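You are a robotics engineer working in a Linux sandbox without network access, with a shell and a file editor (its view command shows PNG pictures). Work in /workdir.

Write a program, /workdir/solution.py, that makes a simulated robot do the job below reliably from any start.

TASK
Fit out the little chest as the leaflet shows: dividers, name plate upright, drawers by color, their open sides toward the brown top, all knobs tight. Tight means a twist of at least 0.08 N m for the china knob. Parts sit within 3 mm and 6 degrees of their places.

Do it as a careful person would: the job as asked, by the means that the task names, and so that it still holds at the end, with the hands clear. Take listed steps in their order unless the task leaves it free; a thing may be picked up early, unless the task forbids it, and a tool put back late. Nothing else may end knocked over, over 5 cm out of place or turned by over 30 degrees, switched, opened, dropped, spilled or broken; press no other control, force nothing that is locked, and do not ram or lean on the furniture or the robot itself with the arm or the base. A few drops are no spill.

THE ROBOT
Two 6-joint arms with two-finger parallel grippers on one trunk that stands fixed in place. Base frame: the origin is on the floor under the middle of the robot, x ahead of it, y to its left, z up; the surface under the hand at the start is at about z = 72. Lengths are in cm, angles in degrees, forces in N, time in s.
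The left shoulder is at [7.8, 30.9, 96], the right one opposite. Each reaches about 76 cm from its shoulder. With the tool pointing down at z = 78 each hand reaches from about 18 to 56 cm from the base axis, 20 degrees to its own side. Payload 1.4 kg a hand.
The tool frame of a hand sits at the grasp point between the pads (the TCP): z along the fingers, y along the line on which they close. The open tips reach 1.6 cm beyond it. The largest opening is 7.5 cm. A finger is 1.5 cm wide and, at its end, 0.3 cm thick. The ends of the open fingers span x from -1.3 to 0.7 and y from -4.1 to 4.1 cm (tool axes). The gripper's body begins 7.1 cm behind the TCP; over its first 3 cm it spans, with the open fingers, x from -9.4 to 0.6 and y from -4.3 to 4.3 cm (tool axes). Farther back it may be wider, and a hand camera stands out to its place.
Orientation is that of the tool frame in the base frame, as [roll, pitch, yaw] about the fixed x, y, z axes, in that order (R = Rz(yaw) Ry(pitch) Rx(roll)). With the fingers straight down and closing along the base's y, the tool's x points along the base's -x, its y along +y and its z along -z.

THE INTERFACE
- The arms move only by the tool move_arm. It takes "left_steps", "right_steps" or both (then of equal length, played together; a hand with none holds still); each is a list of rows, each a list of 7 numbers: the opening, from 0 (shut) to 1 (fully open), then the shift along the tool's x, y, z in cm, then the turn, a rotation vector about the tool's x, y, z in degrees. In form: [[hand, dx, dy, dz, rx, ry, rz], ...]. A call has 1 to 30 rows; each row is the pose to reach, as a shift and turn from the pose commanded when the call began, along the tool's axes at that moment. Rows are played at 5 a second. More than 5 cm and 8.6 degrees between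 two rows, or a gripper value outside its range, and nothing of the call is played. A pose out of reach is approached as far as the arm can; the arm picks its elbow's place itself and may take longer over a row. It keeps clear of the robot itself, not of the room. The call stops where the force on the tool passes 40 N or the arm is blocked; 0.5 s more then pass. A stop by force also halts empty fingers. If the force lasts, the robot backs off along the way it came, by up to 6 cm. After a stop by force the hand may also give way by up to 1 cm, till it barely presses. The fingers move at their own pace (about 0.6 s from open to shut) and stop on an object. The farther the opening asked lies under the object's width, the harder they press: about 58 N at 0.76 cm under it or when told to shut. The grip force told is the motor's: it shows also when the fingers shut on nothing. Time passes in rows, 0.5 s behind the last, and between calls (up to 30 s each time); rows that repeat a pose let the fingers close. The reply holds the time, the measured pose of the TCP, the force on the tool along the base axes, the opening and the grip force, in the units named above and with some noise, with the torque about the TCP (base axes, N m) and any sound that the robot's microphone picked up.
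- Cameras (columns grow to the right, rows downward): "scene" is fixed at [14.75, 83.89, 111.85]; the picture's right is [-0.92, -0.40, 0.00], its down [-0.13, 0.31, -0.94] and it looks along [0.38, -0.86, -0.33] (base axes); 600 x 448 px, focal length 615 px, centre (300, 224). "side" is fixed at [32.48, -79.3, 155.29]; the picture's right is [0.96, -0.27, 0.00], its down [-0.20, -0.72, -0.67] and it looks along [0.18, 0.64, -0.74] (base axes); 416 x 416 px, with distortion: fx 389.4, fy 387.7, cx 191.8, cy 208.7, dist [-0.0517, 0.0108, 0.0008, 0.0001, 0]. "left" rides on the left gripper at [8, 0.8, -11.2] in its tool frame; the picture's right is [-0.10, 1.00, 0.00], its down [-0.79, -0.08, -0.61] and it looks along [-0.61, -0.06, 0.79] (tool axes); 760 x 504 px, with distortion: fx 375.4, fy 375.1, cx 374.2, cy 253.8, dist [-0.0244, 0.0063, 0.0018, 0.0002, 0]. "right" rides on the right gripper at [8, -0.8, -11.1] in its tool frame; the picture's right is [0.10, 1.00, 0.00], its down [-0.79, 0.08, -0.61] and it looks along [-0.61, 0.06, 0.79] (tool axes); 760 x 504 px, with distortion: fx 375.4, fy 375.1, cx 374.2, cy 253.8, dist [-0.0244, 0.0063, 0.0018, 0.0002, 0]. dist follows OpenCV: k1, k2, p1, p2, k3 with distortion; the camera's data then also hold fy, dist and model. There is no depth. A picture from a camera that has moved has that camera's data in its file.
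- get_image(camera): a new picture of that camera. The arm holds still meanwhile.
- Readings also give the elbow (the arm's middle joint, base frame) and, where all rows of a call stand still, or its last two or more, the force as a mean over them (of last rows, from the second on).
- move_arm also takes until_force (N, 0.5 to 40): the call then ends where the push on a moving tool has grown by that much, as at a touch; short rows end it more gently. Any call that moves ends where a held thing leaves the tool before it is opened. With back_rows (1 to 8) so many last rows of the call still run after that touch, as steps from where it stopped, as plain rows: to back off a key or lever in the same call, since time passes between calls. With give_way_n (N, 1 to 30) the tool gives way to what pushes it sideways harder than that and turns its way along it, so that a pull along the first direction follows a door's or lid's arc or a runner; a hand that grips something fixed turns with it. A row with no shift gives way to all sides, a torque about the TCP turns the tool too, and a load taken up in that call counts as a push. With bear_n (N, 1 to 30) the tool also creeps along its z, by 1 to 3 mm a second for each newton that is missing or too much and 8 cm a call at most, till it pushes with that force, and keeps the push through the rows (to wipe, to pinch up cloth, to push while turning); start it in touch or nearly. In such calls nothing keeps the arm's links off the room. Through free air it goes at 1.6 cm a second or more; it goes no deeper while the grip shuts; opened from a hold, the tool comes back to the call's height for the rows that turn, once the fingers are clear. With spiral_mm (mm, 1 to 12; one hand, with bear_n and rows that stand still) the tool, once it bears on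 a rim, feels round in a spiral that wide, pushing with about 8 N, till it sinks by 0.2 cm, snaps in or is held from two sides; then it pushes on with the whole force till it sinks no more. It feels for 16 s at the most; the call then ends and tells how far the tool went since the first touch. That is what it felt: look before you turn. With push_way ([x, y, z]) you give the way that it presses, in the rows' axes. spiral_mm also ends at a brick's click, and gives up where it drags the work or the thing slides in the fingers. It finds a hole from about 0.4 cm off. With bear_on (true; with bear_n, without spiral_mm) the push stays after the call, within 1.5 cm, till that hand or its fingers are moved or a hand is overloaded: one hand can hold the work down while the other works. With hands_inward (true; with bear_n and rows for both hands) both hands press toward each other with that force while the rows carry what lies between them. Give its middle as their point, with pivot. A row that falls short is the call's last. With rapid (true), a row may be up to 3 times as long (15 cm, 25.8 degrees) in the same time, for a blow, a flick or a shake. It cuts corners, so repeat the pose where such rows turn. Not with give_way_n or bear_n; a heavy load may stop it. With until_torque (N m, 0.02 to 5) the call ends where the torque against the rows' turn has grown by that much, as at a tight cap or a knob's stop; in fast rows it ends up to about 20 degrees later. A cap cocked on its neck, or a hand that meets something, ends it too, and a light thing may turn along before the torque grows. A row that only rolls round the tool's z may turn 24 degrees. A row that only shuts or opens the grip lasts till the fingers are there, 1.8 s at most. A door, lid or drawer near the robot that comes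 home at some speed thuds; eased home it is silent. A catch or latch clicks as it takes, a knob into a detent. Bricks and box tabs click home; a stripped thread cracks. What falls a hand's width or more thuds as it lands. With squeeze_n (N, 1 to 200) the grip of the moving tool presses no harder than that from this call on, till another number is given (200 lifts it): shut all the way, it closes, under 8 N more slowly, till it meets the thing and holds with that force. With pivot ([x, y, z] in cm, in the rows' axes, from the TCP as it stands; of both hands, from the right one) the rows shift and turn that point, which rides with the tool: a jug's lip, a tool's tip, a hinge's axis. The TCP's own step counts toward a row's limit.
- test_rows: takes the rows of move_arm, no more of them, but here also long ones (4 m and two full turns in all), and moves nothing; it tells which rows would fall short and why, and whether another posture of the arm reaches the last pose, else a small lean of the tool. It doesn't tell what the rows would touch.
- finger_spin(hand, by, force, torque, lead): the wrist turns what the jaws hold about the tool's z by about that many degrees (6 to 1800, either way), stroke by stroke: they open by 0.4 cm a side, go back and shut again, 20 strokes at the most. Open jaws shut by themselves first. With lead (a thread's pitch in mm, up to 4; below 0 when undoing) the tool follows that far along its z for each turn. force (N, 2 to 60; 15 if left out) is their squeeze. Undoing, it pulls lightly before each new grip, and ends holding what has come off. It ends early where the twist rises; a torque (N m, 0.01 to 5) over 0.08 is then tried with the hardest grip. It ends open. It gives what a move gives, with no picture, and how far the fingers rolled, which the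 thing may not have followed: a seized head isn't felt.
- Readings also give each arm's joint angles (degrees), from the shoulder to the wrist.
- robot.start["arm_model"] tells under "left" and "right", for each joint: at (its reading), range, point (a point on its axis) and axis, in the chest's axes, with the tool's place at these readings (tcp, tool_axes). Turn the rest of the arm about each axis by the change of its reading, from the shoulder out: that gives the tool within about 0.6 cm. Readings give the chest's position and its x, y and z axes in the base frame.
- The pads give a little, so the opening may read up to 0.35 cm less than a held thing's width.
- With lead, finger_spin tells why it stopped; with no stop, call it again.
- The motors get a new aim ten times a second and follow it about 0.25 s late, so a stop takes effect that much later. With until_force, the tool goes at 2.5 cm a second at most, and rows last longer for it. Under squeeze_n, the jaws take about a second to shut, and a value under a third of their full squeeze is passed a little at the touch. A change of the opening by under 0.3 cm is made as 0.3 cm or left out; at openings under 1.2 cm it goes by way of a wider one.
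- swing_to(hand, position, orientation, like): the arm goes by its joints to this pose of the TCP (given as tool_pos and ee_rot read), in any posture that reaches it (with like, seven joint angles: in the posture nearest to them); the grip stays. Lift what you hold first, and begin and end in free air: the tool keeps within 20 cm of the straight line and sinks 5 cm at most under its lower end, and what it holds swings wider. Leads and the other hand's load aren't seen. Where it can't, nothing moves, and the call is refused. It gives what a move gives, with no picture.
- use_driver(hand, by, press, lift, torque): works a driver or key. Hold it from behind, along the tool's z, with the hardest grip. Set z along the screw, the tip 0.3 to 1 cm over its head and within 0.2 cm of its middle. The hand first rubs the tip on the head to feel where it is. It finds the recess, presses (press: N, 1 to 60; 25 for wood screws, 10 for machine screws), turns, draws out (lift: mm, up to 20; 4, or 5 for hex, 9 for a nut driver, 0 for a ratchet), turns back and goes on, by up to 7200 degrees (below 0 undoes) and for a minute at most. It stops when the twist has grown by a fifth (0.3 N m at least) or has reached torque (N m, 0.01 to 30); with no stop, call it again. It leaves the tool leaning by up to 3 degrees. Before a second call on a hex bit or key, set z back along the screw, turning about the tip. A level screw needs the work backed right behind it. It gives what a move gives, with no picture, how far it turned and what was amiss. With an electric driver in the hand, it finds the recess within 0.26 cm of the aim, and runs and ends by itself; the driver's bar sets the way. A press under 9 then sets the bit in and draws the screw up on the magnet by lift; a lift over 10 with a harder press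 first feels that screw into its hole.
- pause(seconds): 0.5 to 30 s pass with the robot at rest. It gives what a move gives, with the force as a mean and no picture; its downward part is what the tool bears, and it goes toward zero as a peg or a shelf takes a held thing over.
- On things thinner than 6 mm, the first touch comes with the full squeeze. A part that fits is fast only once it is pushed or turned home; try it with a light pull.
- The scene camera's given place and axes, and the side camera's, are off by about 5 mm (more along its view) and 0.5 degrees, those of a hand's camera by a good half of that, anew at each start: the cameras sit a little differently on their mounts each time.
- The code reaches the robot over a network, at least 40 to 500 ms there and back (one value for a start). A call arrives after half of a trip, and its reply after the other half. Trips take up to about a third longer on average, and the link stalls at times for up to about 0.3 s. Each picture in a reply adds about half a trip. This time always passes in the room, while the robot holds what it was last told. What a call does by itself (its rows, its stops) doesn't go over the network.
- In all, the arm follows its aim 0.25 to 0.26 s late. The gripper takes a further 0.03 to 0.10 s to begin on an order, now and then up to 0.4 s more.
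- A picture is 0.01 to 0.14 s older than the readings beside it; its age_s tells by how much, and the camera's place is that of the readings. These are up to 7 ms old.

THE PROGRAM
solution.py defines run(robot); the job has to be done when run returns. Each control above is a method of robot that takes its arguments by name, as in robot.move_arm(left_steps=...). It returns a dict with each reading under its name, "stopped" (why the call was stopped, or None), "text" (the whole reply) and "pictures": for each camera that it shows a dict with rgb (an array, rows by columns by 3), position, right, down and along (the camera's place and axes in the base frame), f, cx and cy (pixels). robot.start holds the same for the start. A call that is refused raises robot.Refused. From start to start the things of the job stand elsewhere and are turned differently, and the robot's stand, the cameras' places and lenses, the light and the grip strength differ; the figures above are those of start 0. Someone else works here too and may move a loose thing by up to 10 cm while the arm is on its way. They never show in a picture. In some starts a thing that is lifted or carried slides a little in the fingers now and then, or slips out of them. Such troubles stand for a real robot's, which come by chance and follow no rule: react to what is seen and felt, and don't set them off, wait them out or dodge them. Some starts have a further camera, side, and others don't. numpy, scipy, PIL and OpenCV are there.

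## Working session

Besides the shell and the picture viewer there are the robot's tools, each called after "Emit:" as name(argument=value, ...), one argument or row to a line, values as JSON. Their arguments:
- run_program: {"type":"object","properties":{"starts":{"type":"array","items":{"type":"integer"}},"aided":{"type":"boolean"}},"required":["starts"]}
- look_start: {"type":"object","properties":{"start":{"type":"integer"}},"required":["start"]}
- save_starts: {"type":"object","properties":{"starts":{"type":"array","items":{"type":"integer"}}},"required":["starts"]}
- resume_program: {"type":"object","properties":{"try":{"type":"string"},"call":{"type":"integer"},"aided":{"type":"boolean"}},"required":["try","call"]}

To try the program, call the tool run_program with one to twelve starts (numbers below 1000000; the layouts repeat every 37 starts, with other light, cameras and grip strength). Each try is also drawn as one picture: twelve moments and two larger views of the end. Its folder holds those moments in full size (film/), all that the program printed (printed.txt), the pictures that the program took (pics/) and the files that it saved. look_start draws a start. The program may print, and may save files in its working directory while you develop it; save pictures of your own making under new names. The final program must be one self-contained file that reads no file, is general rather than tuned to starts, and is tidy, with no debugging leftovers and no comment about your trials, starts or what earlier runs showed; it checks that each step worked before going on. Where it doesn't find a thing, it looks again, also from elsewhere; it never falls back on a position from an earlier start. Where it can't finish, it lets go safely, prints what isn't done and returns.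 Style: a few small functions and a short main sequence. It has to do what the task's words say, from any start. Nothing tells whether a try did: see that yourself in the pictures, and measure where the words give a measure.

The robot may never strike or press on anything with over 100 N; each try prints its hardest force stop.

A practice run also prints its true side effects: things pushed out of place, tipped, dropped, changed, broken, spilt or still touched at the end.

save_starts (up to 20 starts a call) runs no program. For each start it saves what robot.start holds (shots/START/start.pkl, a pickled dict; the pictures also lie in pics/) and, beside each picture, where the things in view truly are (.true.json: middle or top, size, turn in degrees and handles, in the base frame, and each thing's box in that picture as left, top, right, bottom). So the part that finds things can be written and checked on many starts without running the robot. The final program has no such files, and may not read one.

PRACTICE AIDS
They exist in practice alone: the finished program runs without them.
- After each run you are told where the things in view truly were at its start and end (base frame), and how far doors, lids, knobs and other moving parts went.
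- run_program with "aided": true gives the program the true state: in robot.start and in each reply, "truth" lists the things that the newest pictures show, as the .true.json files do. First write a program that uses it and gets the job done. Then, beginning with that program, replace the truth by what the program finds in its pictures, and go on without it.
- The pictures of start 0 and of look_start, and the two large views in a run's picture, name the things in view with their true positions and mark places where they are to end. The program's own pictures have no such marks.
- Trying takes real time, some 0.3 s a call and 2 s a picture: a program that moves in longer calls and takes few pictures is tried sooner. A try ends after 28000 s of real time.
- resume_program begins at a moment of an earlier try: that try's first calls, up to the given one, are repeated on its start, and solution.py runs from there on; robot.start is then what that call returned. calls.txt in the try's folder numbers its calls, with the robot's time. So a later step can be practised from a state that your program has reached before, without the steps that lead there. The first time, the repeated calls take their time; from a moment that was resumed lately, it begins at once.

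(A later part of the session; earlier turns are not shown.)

Emit:
run_program(
  starts=[1,4,12,14,26,28,32,34,35,6,20,29],
  aided=true,
)

```text
start 1: the program ran to its end; ended at 90 s after 59 calls; force stops 0; side effects: none; picture: runs/009_start1/film.png
truly, at the start (base frame, cm): little chest frame middle [38.6, 11.4, 74.9], turned -90.0 degrees; long divider middle [52.5, -22.3, 75.1], turned -87.0 degrees; short divider middle [43.0, -26.2, 75.1], turned 3.0 degrees; short divider middle [43.2, -31.5, 75.1], turned 3.0 degrees; name plate middle [25.6, -30.1, 73.0], turned 47.0 degrees; red mini drawer middle [40.1, 33.7, 76.0], turned -87.0 degrees; yellow mini drawer middle [48.9, 51.9, 75.7], turned -134.0 degrees; green mini drawer middle [26.2, 40.8, 76.0], turned -125.0 degrees; pink mini drawer middle [48.3, 30.5, 76.0], turned -120.0 degrees; teal mini drawer middle [40.5, 43.6, 76.0], turned 98.0 degrees; grey mini drawer middle [32.3, 31.5, 76.0], turned -2.0 degrees; china knob middle [45.3, -7.8, 73.2], turned -99.0 degrees; china knob middle [46.2, -19.9, 74.1], turned 3.0 degrees; china knob middle [45.8, -4.6, 73.2], turned -169.0 degrees; china knob middle [37.0, -23.5, 74.1], turned 109.0 degrees; china knob middle [35.3, -4.1, 73.2], turned 3.0 degrees
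truly, at the end (base frame, cm): little chest frame middle [38.6, 11.4, 74.9], turned -90.0 degrees; long divider middle [52.5, -22.3, 75.1], turned -87.0 degrees; short divider middle [43.0, -26.2, 75.1], turned 3.0 degrees; short divider middle [43.2, -31.5, 75.1], turned 3.0 degrees; name plate middle [25.6, -30.1, 73.0], turned 47.0 degrees; red mini drawer middle [40.1, 33.7, 76.0], turned -87.0 degrees; yellow mini drawer middle [48.9, 51.9, 75.7], turned -134.0 degrees; green mini drawer middle [26.2, 40.8, 76.0], turned -125.0 degrees; pink mini drawer middle [48.3, 30.5, 76.0], turned -120.0 degrees; teal mini drawer middle [40.5, 43.6, 76.0], turned 98.0 degrees; grey mini drawer middle [32.3, 31.5, 76.0], turned -2.0 degrees; china knob middle [45.3, -7.8, 73.2], turned -99.0 degrees; china knob middle [46.2, -19.9, 74.1], turned 3.0 degrees; china knob middle [45.8, -4.6, 73.2], turned -169.0 degrees; china knob middle [37.0, -23.5, 74.1], turned 109.0 degrees; china knob middle [35.3, -4.1, 73.2], turned 3.0 degrees
14 [0.36 0.19 1.37 0.2  0.81 0.16 0.19 0.15 0.1  0.12 0.12 0.16 0.07 0.1 ] 10.006780335
[-1.39 -0.56 -2.53  7.85 -0.51  2.4   0.01 -0.03 -0.01] [ 0.21 -0.24 -0.93]
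[-0.58 -0.41 -1.06  1.68  0.38 -4.3  -0.01 -0.    0.01] [-0.21  0.24  0.09]

start 4: the program ran to its end; ended at 84 s after 60 calls; force stops 0; side effects: none; picture: runs/009_start4/film.png
truly, at the start (base frame, cm): little chest frame middle [43.6, 17.9, 74.9], turned 94.0 degrees; long divider middle [47.7, -16.3, 75.1], turned -87.0 degrees; short divider middle [38.2, -20.4, 75.1], turned 3.0 degrees; short divider middle [38.6, -25.7, 75.1], turned 3.0 degrees; name plate middle [24.0, -22.5, 73.4], turned 97.0 degrees; red mini drawer middle [35.4, 39.0, 76.0], turned -87.0 degrees; yellow mini drawer middle [43.4, 58.4, 75.6], turned -127.0 degrees; green mini drawer middle [21.9, 47.2, 76.0], turned -106.0 degrees; pink mini drawer middle [44.4, 39.4, 76.0], turned -87.0 degrees; teal mini drawer middle [32.3, 46.7, 76.0], turned 51.0 degrees; grey mini drawer middle [29.5, 27.3, 74.4], turned 36.0 degrees; china knob middle [39.4, -4.5, 73.0], turned -157.0 degrees; china knob middle [41.4, -14.0, 74.1], turned 3.0 degrees; china knob middle [37.6, 0.3, 73.2], turned -135.0 degrees; china knob middle [32.9, -14.2, 74.1], turned -173.0 degrees; china knob middle [25.7, 6.6, 73.2], turned -147.0 degrees
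truly, at the end (base frame, cm): little chest frame middle [43.6, 17.9, 74.9], turned 94.0 degrees; long divider middle [47.7, -16.3, 75.1], turned -87.0 degrees; short divider middle [38.2, -20.4, 75.1], turned 3.0 degrees; short divider middle [38.6, -25.7, 75.1], turned 3.0 degrees; name plate middle [24.0, -22.5, 73.4], turned 97.0 degrees; red mini drawer middle [35.4, 39.0, 76.0], turned -87.0 degrees; yellow mini drawer middle [43.4, 58.4, 75.6], turned -127.0 degrees; green mini drawer middle [21.9, 47.2, 76.0], turned -106.0 degrees; pink mini drawer middle [44.4, 39.4, 76.0], turned -87.0 degrees; teal mini drawer middle [32.3, 46.7, 76.0], turned 51.0 degrees; grey mini drawer middle [29.5, 27.3, 74.4], turned 36.0 degrees; china knob middle [39.4, -4.5, 73.0], turned -157.0 degrees; china knob middle [41.4, -14.0, 74.1], turned 3.0 degrees; china knob middle [37.6, 0.3, 73.2], turned -135.0 degrees; china knob middle [32.9, -14.2, 74.1], turned -173.0 degrees; china knob middle [25.7, 6.6, 73.2], turned -147.0 degrees
14 [0.12 0.09 0.08 0.08 0.17 0.12 0.14 0.27 0.13 0.09 0.18 0.12 0.08 0.18] 10.442006594
[ 0.31 -1.33 -0.81  1.23  1.59 -2.47 -0.01 -0.01 -0.  ] [-0.09  0.15 -0.41]
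[ 0.5  -1.32 -0.01  0.25  1.57  0.99  0.   -0.01 -0.  ] [ 0.09 -0.15  0.31]

start 12: the program ran to its end; ended at 100 s after 60 calls; force stops 0; side effects: none; picture: runs/009_start12/film.png
truly, at the start (base frame, cm): little chest frame middle [36.2, 15.3, 74.9], turned 29.0 degrees; long divider middle [47.7, -16.5, 75.1], turned -90.0 degrees; short divider middle [38.0, -20.0, 75.1], turned 0.0 degrees; short divider middle [38.0, -25.3, 75.1], turned 0.0 degrees; name plate middle [31.3, -34.1, 72.5], turned -29.0 degrees; red mini drawer middle [35.3, 38.0, 76.0], turned -97.0 degrees; yellow mini drawer middle [48.7, 59.0, 74.4], turned 171.0 degrees; green mini drawer middle [26.3, 57.8, 75.6], turned 66.0 degrees; pink mini drawer middle [46.6, 34.4, 76.0], turned -170.0 degrees; teal mini drawer middle [36.6, 47.9, 76.0], turned 83.0 degrees; grey mini drawer middle [20.4, 44.9, 75.7], turned 123.0 degrees; china knob middle [40.2, -1.3, 73.2], turned -31.0 degrees; china knob middle [41.5, -13.8, 74.1], turned 0.0 degrees; china knob middle [31.3, -9.6, 74.1], turned 176.0 degrees; china knob middle [34.5, -13.8, 74.1], turned 0.0 degrees; china knob middle [20.8, -2.5, 73.2], turned 66.0 degrees
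truly, at the end (base frame, cm): little chest frame middle [36.2, 15.3, 74.9], turned 29.0 degrees; long divider middle [47.7, -16.5, 75.1], turned -90.0 degrees; short divider middle [38.0, -20.0, 75.1], turned 0.0 degrees; short divider middle [38.0, -25.3, 75.1], turned 0.0 degrees; name plate middle [31.3, -34.1, 72.5], turned -29.0 degrees; red mini drawer middle [35.3, 38.0, 76.0], turned -97.0 degrees; yellow mini drawer middle [48.7, 59.0, 74.4], turned 171.0 degrees; green mini drawer middle [26.3, 57.8, 75.6], turned 66.0 degrees; pink mini drawer middle [46.6, 34.4, 76.0], turned -170.0 degrees; teal mini drawer middle [36.6, 47.9, 76.0], turned 83.0 degrees; grey mini drawer middle [20.4, 44.9, 75.7], turned 123.0 degrees; china knob middle [40.2, -1.3, 73.2], turned -31.0 degrees; china knob middle [41.5, -13.8, 74.1], turned 0.0 degrees; china knob middle [31.3, -9.6, 74.1], turned 176.0 degrees; china knob middle [34.5, -13.8, 74.1], turned 0.0 degrees; china knob middle [20.8, -2.5, 73.2], turned 66.0 degrees
12 [0.29 0.16 0.15 0.06 0.17 0.18 0.16 0.1  0.15 0.22 0.14 0.14] 12.169589636000001
[-0.07 -0.24 -1.64  4.03  1.98 -0.53 -0.01 -0.01 -0.  ] [ 0.12 -0.26 -0.29]
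[-1.03 -1.64  0.44 -0.65 -0.64 -5.96  0.01 -0.02  0.01] [-0.12  0.26  0.35]

start 14: the program ran to its end; ended at 93 s after 60 calls; force stops 0; side effects: none; picture: runs/009_start14/film.png
truly, at the start (base frame, cm): little chest frame middle [47.9, 15.0, 74.9], turned -18.0 degrees; long divider middle [58.2, -17.8, 75.1], turned -91.0 degrees; short divider middle [48.5, -21.2, 75.1], turned -1.0 degrees; short divider middle [48.4, -26.5, 75.1], turned -1.0 degrees; name plate middle [41.9, -35.6, 72.5], turned -104.0 degrees; red mini drawer middle [46.5, 38.5, 76.0], turned -90.0 degrees; yellow mini drawer middle [53.3, 51.5, 76.0], turned -85.0 degrees; green mini drawer middle [39.8, 58.1, 75.1], turned 159.0 degrees; pink mini drawer middle [57.6, 27.3, 74.4], turned 17.0 degrees; teal mini drawer middle [46.5, 48.5, 76.0], turned 90.0 degrees; grey mini drawer middle [36.4, 42.1, 76.0], turned 9.0 degrees; china knob middle [50.5, -3.0, 73.2], turned -2.0 degrees; china knob middle [51.2, -12.3, 74.1], turned -140.0 degrees; china knob middle [42.6, -2.6, 73.2], turned -144.0 degrees; china knob middle [45.6, -13.4, 74.1], turned -154.0 degrees; china knob middle [37.6, -2.7, 73.2], turned 104.0 degrees
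truly, at the end (base frame, cm): little chest frame middle [47.9, 15.0, 74.9], turned -18.0 degrees; long divider middle [58.2, -17.8, 75.1], turned -91.0 degrees; short divider middle [48.5, -21.2, 75.1], turned -1.0 degrees; short divider middle [48.4, -26.5, 75.1], turned -1.0 degrees; name plate middle [41.9, -35.6, 72.5], turned -104.0 degrees; red mini drawer middle [46.5, 38.5, 76.0], turned -90.0 degrees; yellow mini drawer middle [53.3, 51.5, 76.0], turned -85.0 degrees; green mini drawer middle [39.8, 58.1, 75.1], turned 159.0 degrees; pink mini drawer middle [57.6, 27.3, 74.4], turned 17.0 degrees; teal mini drawer middle [46.5, 48.5, 76.0], turned 90.0 degrees; grey mini drawer middle [36.4, 42.1, 76.0], turned 9.0 degrees; china knob middle [50.5, -3.0, 73.2], turned -2.0 degrees; china knob middle [51.2, -12.3, 74.1], turned -140.0 degrees; china knob middle [42.6, -2.6, 73.2], turned -144.0 degrees; china knob middle [45.6, -13.4, 74.1], turned -154.0 degrees; china knob middle [37.6, -2.7, 73.2], turned 104.0 degrees
14 [0.2  0.15 0.14 0.12 0.07 0.15 0.1  0.33 0.1  0.14 0.12 0.14 0.05 0.15] 10.276861678
[ 0.37 -1.33  0.49  0.19  1.63  2.79 -0.02 -0.01 -0.01] [-0.11  0.32 -0.32]
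[ 0.68 -1.11 -0.72  1.68  0.37  4.9  -0.   -0.01  0.  ] [ 0.11 -0.32  0.01]

start 26: the program ran to its end; ended at 106 s after 60 calls; force stops 0; side effects: none; picture: runs/009_start26/film.png
truly, at the start (base frame, cm): little chest frame middle [33.4, 7.1, 74.9], turned 6.0 degrees; long divider middle [47.7, -21.5, 75.1], turned -90.0 degrees; short divider middle [38.0, -25.0, 75.1], turned 0.0 degrees; short divider middle [38.0, -30.3, 75.1], turned 0.0 degrees; name plate middle [22.0, -36.2, 72.5], turned -160.0 degrees; red mini drawer middle [32.5, 35.0, 76.0], turned -92.0 degrees; yellow mini drawer middle [43.5, 42.3, 76.0], turned -152.0 degrees; green mini drawer middle [19.2, 43.1, 76.0], turned 152.0 degrees; pink mini drawer middle [37.9, 23.9, 75.1], turned 124.0 degrees; teal mini drawer middle [32.7, 43.2, 76.0], turned -71.0 degrees; grey mini drawer middle [28.6, 23.4, 75.1], turned -115.0 degrees; china knob middle [39.8, -7.3, 73.2], turned -22.0 degrees; china knob middle [41.5, -18.8, 74.1], turned 0.0 degrees; china knob middle [32.6, -5.2, 73.2], turned -15.0 degrees; china knob middle [34.5, -18.8, 74.1], turned 0.0 degrees; china knob middle [23.7, -4.0, 73.1], turned 56.0 degrees
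truly, at the end (base frame, cm): little chest frame middle [33.4, 7.1, 74.9], turned 6.0 degrees; long divider middle [47.7, -21.5, 75.1], turned -90.0 degrees; short divider middle [38.0, -25.0, 75.1], turned 0.0 degrees; short divider middle [38.0, -30.3, 75.1], turned 0.0 degrees; name plate middle [22.0, -36.2, 72.5], turned -160.0 degrees; red mini drawer middle [32.5, 35.0, 76.0], turned -92.0 degrees; yellow mini drawer middle [43.5, 42.3, 76.0], turned -152.0 degrees; green mini drawer middle [19.2, 43.1, 76.0], turned 152.0 degrees; pink mini drawer middle [37.9, 23.9, 75.1], turned 124.0 degrees; teal mini drawer middle [32.7, 43.2, 76.0], turned -71.0 degrees; grey mini drawer middle [28.6, 23.4, 75.1], turned -115.0 degrees; china knob middle [39.8, -7.3, 73.2], turned -22.0 degrees; china knob middle [41.5, -18.8, 74.1], turned 0.0 degrees; china knob middle [32.6, -5.2, 73.2], turned -15.0 degrees; china knob middle [34.5, -18.8, 74.1], turned 0.0 degrees; china knob middle [23.7, -4.0, 73.1], turned 56.0 degrees
14 [0.18 0.15 0.25 0.13 0.17 0.25 0.07 0.19 0.12 0.21 0.13 0.05 0.15 0.21] 11.247610751
[ 0.99 -1.2  -0.75 -1.95  0.6   0.46  0.   -0.02 -0.01] [-0.32  0.24  0.14]
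[ 2.03 -0.61 -0.34  1.69 -0.04  3.81 -0.01 -0.    0.  ] [ 0.32 -0.24  0.25]

start 28: the program ran to its end; ended at 83 s after 58 calls; force stops 0; side effects: none; picture: runs/009_start28/film.png
truly, at the start (base frame, cm): little chest frame middle [47.6, 4.3, 74.9], turned -80.0 degrees; long divider middle [57.7, -26.5, 75.1], turned -90.0 degrees; short divider middle [48.0, -30.0, 75.1], turned 0.0 degrees; short divider middle [48.0, -35.3, 75.1], turned 0.0 degrees; name plate middle [41.0, -46.9, 72.5], turned -6.0 degrees; red mini drawer middle [46.5, 28.5, 76.0], turned -90.0 degrees; yellow mini drawer middle [54.3, 41.0, 76.0], turned 156.0 degrees; green mini drawer middle [31.1, 44.4, 75.7], turned 102.0 degrees; pink mini drawer middle [49.8, 18.6, 74.4], turned 4.0 degrees; teal mini drawer middle [46.5, 38.5, 76.0], turned 90.0 degrees; grey mini drawer middle [30.8, 32.1, 75.7], turned -160.0 degrees; china knob middle [51.5, -18.3, 74.1], turned 0.0 degrees; china knob middle [51.5, -23.8, 74.1], turned 0.0 degrees; china knob middle [51.1, -14.0, 73.2], turned 34.0 degrees; china knob middle [42.6, -24.2, 74.1], turned -37.0 degrees; china knob middle [39.8, -19.5, 74.1], turned 83.0 degrees
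truly, at the end (base frame, cm): little chest frame middle [47.6, 4.3, 74.9], turned -80.0 degrees; long divider middle [57.7, -26.5, 75.1], turned -90.0 degrees; short divider middle [48.0, -30.0, 75.1], turned 0.0 degrees; short divider middle [48.0, -35.3, 75.1], turned 0.0 degrees; name plate middle [41.0, -46.9, 72.5], turned -6.0 degrees; red mini drawer middle [46.5, 28.5, 76.0], turned -90.0 degrees; yellow mini drawer middle [54.3, 41.0, 76.0], turned 156.0 degrees; green mini drawer middle [31.1, 44.4, 75.7], turned 102.0 degrees; pink mini drawer middle [49.8, 18.6, 74.4], turned 4.0 degrees; teal mini drawer middle [46.5, 38.5, 76.0], turned 90.0 degrees; grey mini drawer middle [30.8, 32.1, 75.7], turned -160.0 degrees; china knob middle [51.5, -18.3, 74.1], turned 0.0 degrees; china knob middle [51.5, -23.8, 74.1], turned 0.0 degrees; china knob middle [51.1, -14.0, 73.2], turned 34.0 degrees; china knob middle [42.6, -24.2, 74.1], turned -37.0 degrees; china knob middle [39.8, -19.5, 74.1], turned 83.0 degrees
14 [0.41 0.18 0.43 0.37 0.55 0.15 0.63 0.16 0.16 0.09 0.04 0.09 0.23 0.07] 9.95908947
[ 0.08  4.21 -7.75  9.86  1.75 -1.16 -0.03 -0.03 -0.01] [-0.05 -0.19 -0.27]
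[ 0.43 -0.46 -0.7   2.54  0.29  1.12 -0.01 -0.02 -0.01] [0.05 0.19 0.11]

start 32: the program ran to its end; ended at 94 s after 59 calls; force stops 0; side effects: none; picture: runs/009_start32/film.png
truly, at the start (base frame, cm): little chest frame middle [45.9, 3.1, 74.9], turned 172.0 degrees; long divider middle [57.7, -26.5, 75.1], turned -90.0 degrees; short divider middle [48.0, -30.0, 75.1], turned 0.0 degrees; short divider middle [48.0, -35.3, 75.1], turned 0.0 degrees; name plate middle [33.0, -38.5, 73.2], turned -120.0 degrees; red mini drawer middle [49.8, 28.3, 76.0], turned -147.0 degrees; yellow mini drawer middle [57.3, 38.6, 76.0], turned 89.0 degrees; green mini drawer middle [29.6, 38.8, 74.4], turned 70.0 degrees; pink mini drawer middle [60.6, 20.2, 75.6], turned 51.0 degrees; teal mini drawer middle [48.3, 38.8, 76.0], turned 89.0 degrees; grey mini drawer middle [36.9, 21.3, 75.7], turned 63.0 degrees; china knob middle [51.5, -18.3, 74.1], turned 0.0 degrees; china knob middle [51.5, -23.8, 74.1], turned 0.0 degrees; china knob middle [47.1, -14.3, 73.0], turned 129.0 degrees; china knob middle [44.5, -23.8, 74.1], turned 0.0 degrees; china knob middle [30.8, -21.1, 73.2], turned 44.0 degrees
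truly, at the end (base frame, cm): little chest frame middle [45.9, 3.1, 74.9], turned 172.0 degrees; long divider middle [57.7, -26.5, 75.1], turned -90.0 degrees; short divider middle [48.0, -30.0, 75.1], turned 0.0 degrees; short divider middle [48.0, -35.3, 75.1], turned 0.0 degrees; name plate middle [33.0, -38.5, 73.2], turned -120.0 degrees; red mini drawer middle [49.8, 28.3, 76.0], turned -147.0 degrees; yellow mini drawer middle [57.3, 38.6, 76.0], turned 89.0 degrees; green mini drawer middle [29.6, 38.8, 74.4], turned 70.0 degrees; pink mini drawer middle [60.6, 20.2, 75.6], turned 51.0 degrees; teal mini drawer middle [48.3, 38.8, 76.0], turned 89.0 degrees; grey mini drawer middle [36.9, 21.3, 75.7], turned 63.0 degrees; china knob middle [51.5, -18.3, 74.1], turned 0.0 degrees; china knob middle [51.5, -23.8, 74.1], turned 0.0 degrees; china knob middle [47.1, -14.3, 73.0], turned 129.0 degrees; china knob middle [44.5, -23.8, 74.1], turned 0.0 degrees; china knob middle [30.8, -21.1, 73.2], turned 44.0 degrees
13 [0.19 0.14 0.09 0.1  0.21 0.23 0.11 0.06 0.17 0.18 0.1  0.15 0.17] 10.746932278
[-0.93 -0.97 -0.71 -0.52  0.69 -4.63 -0.   -0.01 -0.  ] [0.19 0.6  0.3 ]
[-0.83 -1.91 -0.44 -2.66 -2.96  1.41  0.   -0.02 -0.01] [-0.19 -0.6   0.06]

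start 34: the program ran to its end; ended at 85 s after 59 calls; force stops 0; side effects: none; picture: runs/009_start34/film.png
truly, at the start (base frame, cm): little chest frame middle [44.8, 6.8, 74.9], turned 79.0 degrees; long divider middle [57.7, -21.5, 75.1], turned -90.0 degrees; short divider middle [48.0, -25.0, 75.1], turned 0.0 degrees; short divider middle [48.0, -30.3, 75.1], turned 0.0 degrees; name plate middle [33.4, -38.5, 72.5], turned 59.0 degrees; red mini drawer middle [48.0, 33.3, 76.0], turned -89.0 degrees; yellow mini drawer middle [56.7, 43.5, 76.0], turned 91.0 degrees; green mini drawer middle [39.5, 39.9, 76.0], turned -1.0 degrees; pink mini drawer middle [54.2, 23.4, 75.1], turned -89.0 degrees; teal mini drawer middle [47.7, 43.3, 76.0], turned 91.0 degrees; grey mini drawer middle [37.1, 24.0, 75.5], turned 32.0 degrees; china knob middle [48.9, -8.3, 73.2], turned -154.0 degrees; china knob middle [51.5, -18.8, 74.1], turned 0.0 degrees; china knob middle [44.3, -9.1, 73.2], turned 65.0 degrees; china knob middle [44.5, -18.8, 74.1], turned 0.0 degrees; china knob middle [39.0, -6.8, 73.2], turned -38.0 degrees
truly, at the end (base frame, cm): little chest frame middle [44.8, 6.8, 74.9], turned 79.0 degrees; long divider middle [57.7, -21.5, 75.1], turned -90.0 degrees; short divider middle [48.0, -25.0, 75.1], turned 0.0 degrees; short divider middle [48.0, -30.3, 75.1], turned 0.0 degrees; name plate middle [33.4, -38.5, 72.5], turned 59.0 degrees; red mini drawer middle [48.0, 33.3, 76.0], turned -89.0 degrees; yellow mini drawer middle [56.7, 43.5, 76.0], turned 91.0 degrees; green mini drawer middle [39.5, 39.9, 76.0], turned -1.0 degrees; pink mini drawer middle [54.2, 23.4, 75.1], turned -89.0 degrees; teal mini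 drawer middle [47.7, 43.3, 76.0], turned 91.0 degrees; grey mini drawer middle [37.1, 24.0, 75.5], turned 32.0 degrees; china knob middle [48.9, -8.3, 73.2], turned -154.0 degrees; china knob middle [51.5, -18.8, 74.1], turned 0.0 degrees; china knob middle [44.3, -9.1, 73.2], turned 65.0 degrees; china knob middle [44.5, -18.8, 74.1], turned 0.0 degrees; china knob middle [39.0, -6.8, 73.2], turned -38.0 degrees
14 [0.24 0.1  0.11 0.16 0.18 0.23 0.13 0.14 0.12 0.22 0.11 0.09 0.15 0.11] 11.728779963000001
[-0.14 -0.41 -0.66  1.62 -0.86 -2.77 -0.01 -0.01 -0.  ] [-0.05  0.06  0.23]
[ 0.62  0.21 -0.47  2.46 -0.86 -1.33 -0.02 -0.01  0.  ] [ 0.05 -0.06  0.38]

start 35: the program ran to its end; ended at 106 s after 58 calls; force stops 0; side effects: none; picture: runs/009_start35/film.png
truly, at the start (base frame, cm): little chest frame middle [55.2, 7.9, 74.9], turned 142.0 degrees; long divider middle [62.8, -23.4, 75.1], turned -92.0 degrees; short divider middle [53.0, -26.6, 75.1], turned -2.0 degrees; short divider middle [52.8, -31.9, 75.1], turned -2.0 degrees; name plate middle [41.8, -35.1, 73.1], turned 73.0 degrees; red mini drawer middle [52.6, 33.5, 76.0], turned -86.0 degrees; yellow mini drawer middle [59.7, 55.6, 74.4], turned -146.0 degrees; green mini drawer middle [44.9, 41.5, 76.0], turned -78.0 degrees; pink mini drawer middle [61.9, 37.2, 76.0], turned -20.0 degrees; teal mini drawer middle [52.0, 43.5, 76.0], turned 94.0 degrees; grey mini drawer middle [35.1, 38.6, 75.5], turned 114.0 degrees; china knob middle [55.2, -13.8, 74.1], turned 132.0 degrees; china knob middle [56.7, -23.0, 74.1], turned 52.0 degrees; china knob middle [48.4, -8.2, 73.2], turned 150.0 degrees; china knob middle [49.7, -20.3, 74.1], turned -2.0 degrees; china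 knob middle [36.4, -0.3, 73.2], turned 80.0 degrees
truly, at the end (base frame, cm): little chest frame middle [55.2, 7.9, 74.9], turned 142.0 degrees; long divider middle [62.8, -23.4, 75.1], turned -92.0 degrees; short divider middle [53.0, -26.6, 75.1], turned -2.0 degrees; short divider middle [52.8, -31.9, 75.1], turned -2.0 degrees; name plate middle [41.8, -35.1, 73.1], turned 73.0 degrees; red mini drawer middle [52.6, 33.5, 76.0], turned -86.0 degrees; yellow mini drawer middle [59.7, 55.6, 74.4], turned -146.0 degrees; green mini drawer middle [44.9, 41.5, 76.0], turned -78.0 degrees; pink mini drawer middle [61.9, 37.2, 76.0], turned -20.0 degrees; teal mini drawer middle [52.0, 43.5, 76.0], turned 94.0 degrees; grey mini drawer middle [35.1, 38.6, 75.5], turned 114.0 degrees; china knob middle [55.2, -13.8, 74.1], turned 132.0 degrees; china knob middle [56.7, -23.0, 74.1], turned 52.0 degrees; china knob middle [48.4, -8.2, 73.2], turned 150.0 degrees; china knob middle [49.7, -20.3, 74.1], turned -2.0 degrees; china knob middle [36.4, -0.3, 73.2], turned 80.0 degrees
14 [0.21 0.17 0.2  0.19 0.19 0.19 0.19 0.22 0.44 0.18 0.18 0.27 0.15 0.2 ] 13.045821517999999
[ 0.71 -0.94 -2.34  2.81  1.28 -1.21  0.01 -0.01 -0.  ] [-0.1  -0.12  0.16]
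[ 0.21 -0.16 -3.11  5.09 -0.39  1.13 -0.   -0.02 -0.02] [ 0.1   0.12 -0.48]

start 6: the program ran to its end; ended at 98 s after 58 calls; force stops 0; side effects: none; picture: runs/009_start6/film.png
truly, at the start (base frame, cm): little chest frame middle [53.6, 4.9, 74.9], turned 84.0 degrees; long divider middle [67.7, -27.4, 75.1], turned -92.0 degrees; short divider middle [57.9, -30.6, 75.1], turned -2.0 degrees; short divider middle [57.8, -35.9, 75.1], turned -2.0 degrees; name plate middle [48.9, -38.3, 73.3], turned 97.0 degrees; red mini drawer middle [57.8, 29.8, 76.0], turned -95.0 degrees; yellow mini drawer middle [69.2, 39.3, 76.0], turned -137.0 degrees; green mini drawer middle [46.4, 36.6, 76.0], turned 170.0 degrees; pink mini drawer middle [66.0, 21.8, 75.8], turned -102.0 degrees; teal mini drawer middle [54.9, 38.6, 76.0], turned 75.0 degrees; grey mini drawer middle [39.1, 20.7, 75.1], turned 69.0 degrees; china knob middle [61.0, -9.3, 73.2], turned 103.0 degrees; china knob middle [61.3, -21.8, 74.1], turned 107.0 degrees; china knob middle [55.1, -9.2, 73.2], turned -80.0 degrees; china knob middle [51.3, -26.7, 74.1], turned -109.0 degrees; china knob middle [38.9, -13.3, 73.2], turned -32.0 degrees
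truly, at the end (base frame, cm): little chest frame middle [53.6, 4.9, 74.9], turned 84.0 degrees; long divider middle [67.7, -27.4, 75.1], turned -92.0 degrees; short divider middle [57.9, -30.6, 75.1], turned -2.0 degrees; short divider middle [57.8, -35.9, 75.1], turned -2.0 degrees; name plate middle [48.9, -38.3, 73.3], turned 97.0 degrees; red mini drawer middle [57.8, 29.8, 76.0], turned -95.0 degrees; yellow mini drawer middle [69.2, 39.3, 76.0], turned -137.0 degrees; green mini drawer middle [46.4, 36.6, 76.0], turned 170.0 degrees; pink mini drawer middle [66.0, 21.8, 75.8], turned -102.0 degrees; teal mini drawer middle [54.9, 38.6, 76.0], turned 75.0 degrees; grey mini drawer middle [39.1, 20.7, 75.1], turned 69.0 degrees; china knob middle [61.0, -9.3, 73.2], turned 103.0 degrees; china knob middle [61.3, -21.8, 74.1], turned 107.0 degrees; china knob middle [55.1, -9.2, 73.2], turned -80.0 degrees; china knob middle [51.3, -26.7, 74.1], turned -109.0 degrees; china knob middle [38.9, -13.3, 73.2], turned -32.0 degrees
14 [0.16 0.19 0.12 0.18 0.29 0.13 0.15 0.24 0.07 0.14 0.17 0.27 0.15 0.16] 10.935816935
[ 0.02 -0.57 -1.6   4.04 -0.31 -1.11 -0.02 -0.02  0.  ] [-0.14 -0.01 -0.73]
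[ 1.34 -2.99 -0.52  5.24  2.06 -3.07  0.01 -0.03 -0.01] [ 0.14  0.01 -1.17]

start 20: the program ran to its end; ended at 95 s after 58 calls; force stops 0; side effects: none; picture: runs/009_start20/film.png
truly, at the start (base frame, cm): little chest frame middle [51.7, 3.0, 74.9], turned -24.0 degrees; long divider middle [67.7, -26.5, 75.1], turned -90.0 degrees; short divider middle [58.0, -30.0, 75.1], turned 0.0 degrees; short divider middle [58.0, -35.3, 75.1], turned 0.0 degrees; name plate middle [42.0, -30.7, 73.3], turned -49.0 degrees; red mini drawer middle [57.5, 29.6, 76.0], turned -85.0 degrees; yellow mini drawer middle [67.4, 39.6, 76.0], turned -80.0 degrees; green mini drawer middle [42.7, 38.0, 76.0], turned 167.0 degrees; pink mini drawer middle [69.5, 26.5, 76.0], turned -116.0 degrees; teal mini drawer middle [57.7, 38.8, 76.0], turned -20.0 degrees; grey mini drawer middle [44.7, 22.7, 76.0], turned 170.0 degrees; china knob middle [61.5, -18.3, 74.1], turned 0.0 degrees; china knob middle [59.2, -24.2, 74.1], turned 44.0 degrees; china knob middle [49.0, -17.6, 74.1], turned -88.0 degrees; china knob middle [52.8, -22.6, 74.1], turned -24.0 degrees; china knob middle [39.1, -16.1, 73.2], turned 114.0 degrees
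truly, at the end (base frame, cm): little chest frame middle [51.7, 3.0, 74.9], turned -24.0 degrees; long divider middle [67.7, -26.5, 75.1], turned -90.0 degrees; short divider middle [58.0, -30.0, 75.1], turned 0.0 degrees; short divider middle [58.0, -35.3, 75.1], turned 0.0 degrees; name plate middle [42.0, -30.7, 73.3], turned -49.0 degrees; red mini drawer middle [57.5, 29.6, 76.0], turned -85.0 degrees; yellow mini drawer middle [67.4, 39.6, 76.0], turned -80.0 degrees; green mini drawer middle [42.7, 38.0, 76.0], turned 167.0 degrees; pink mini drawer middle [69.5, 26.5, 76.0], turned -116.0 degrees; teal mini drawer middle [57.7, 38.8, 76.0], turned -20.0 degrees; grey mini drawer middle [44.7, 22.7, 76.0], turned 170.0 degrees; china knob middle [61.5, -18.3, 74.1], turned 0.0 degrees; china knob middle [59.2, -24.2, 74.1], turned 44.0 degrees; china knob middle [49.0, -17.6, 74.1], turned -88.0 degrees; china knob middle [52.8, -22.6, 74.1], turned -24.0 degrees; china knob middle [39.1, -16.1, 73.2], turned 114.0 degrees
14 [0.48 0.9  0.3  0.14 0.64 0.34 0.21 0.17 0.14 0.22 0.1  0.29 0.08 0.15] 11.502044003
[-0.41 -2.86 -3.02  8.82 -0.21 -1.15  0.02 -0.06 -0.02] [ 0.1   0.05 -2.04]
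[-0.57 -0.72 -1.92  4.14 -0.64  2.62  0.   -0.03 -0.03] [-0.1  -0.05 -0.42]

start 29: the program ran to its end; ended at 88 s after 59 calls; force stops 0; side effects: none; picture: runs/009_start29/film.png
truly, at the start (base frame, cm): little chest frame middle [43.6, 2.2, 74.9], turned -151.0 degrees; long divider middle [52.7, -26.5, 75.1], turned -90.0 degrees; short divider middle [43.0, -30.0, 75.1], turned 0.0 degrees; short divider middle [43.0, -35.3, 75.1], turned 0.0 degrees; name plate middle [36.2, -41.9, 72.5], turned -59.0 degrees; red mini drawer middle [44.6, 29.3, 76.0], turned 128.0 degrees; yellow mini drawer middle [48.3, 41.1, 76.0], turned 113.0 degrees; green mini drawer middle [29.6, 42.2, 75.7], turned -4.0 degrees; pink mini drawer middle [55.9, 19.9, 75.1], turned -20.0 degrees; teal mini drawer middle [40.1, 37.6, 76.0], turned 113.0 degrees; grey mini drawer middle [33.3, 23.8, 76.0], turned 130.0 degrees; china knob middle [46.5, -18.3, 74.1], turned 0.0 degrees; china knob middle [46.5, -23.8, 74.1], turned 0.0 degrees; china knob middle [39.2, -19.7, 74.1], turned 168.0 degrees; china knob middle [39.5, -23.8, 74.1], turned 0.0 degrees; china knob middle [25.5, -8.1, 73.2], turned 23.0 degrees
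truly, at the end (base frame, cm): little chest frame middle [43.6, 2.2, 74.9], turned -151.0 degrees; long divider middle [52.7, -26.5, 75.1], turned -90.0 degrees; short divider middle [43.0, -30.0, 75.1], turned 0.0 degrees; short divider middle [43.0, -35.3, 75.1], turned 0.0 degrees; name plate middle [36.2, -41.9, 72.5], turned -59.0 degrees; red mini drawer middle [44.6, 29.3, 76.0], turned 128.0 degrees; yellow mini drawer middle [48.3, 41.1, 76.0], turned 113.0 degrees; green mini drawer middle [29.6, 42.2, 75.7], turned -4.0 degrees; pink mini drawer middle [55.9, 19.9, 75.1], turned -20.0 degrees; teal mini drawer middle [40.1, 37.6, 76.0], turned 113.0 degrees; grey mini drawer middle [33.3, 23.8, 76.0], turned 130.0 degrees; china knob middle [46.5, -18.3, 74.1], turned 0.0 degrees; china knob middle [46.5, -23.8, 74.1], turned 0.0 degrees; china knob middle [39.2, -19.7, 74.1], turned 168.0 degrees; china knob middle [39.5, -23.8, 74.1], turned 0.0 degrees; china knob middle [25.5, -8.1, 73.2], turned 23.0 degrees
14 [0.17 0.13 0.16 0.12 0.1  0.21 0.08 0.2  0.08 0.11 0.11 0.1  0.19 0.12] 11.289224404999999
[-1.14 -1.8  -0.67 -1.64  0.13 -0.75  0.01 -0.01  0.  ] [ 0.23 -0.35  0.22]
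[-1.   -0.89 -2.11 -3.62  0.61 -3.04 -0.   -0.01 -0.01] [-0.23  0.35  0.1 ]
```

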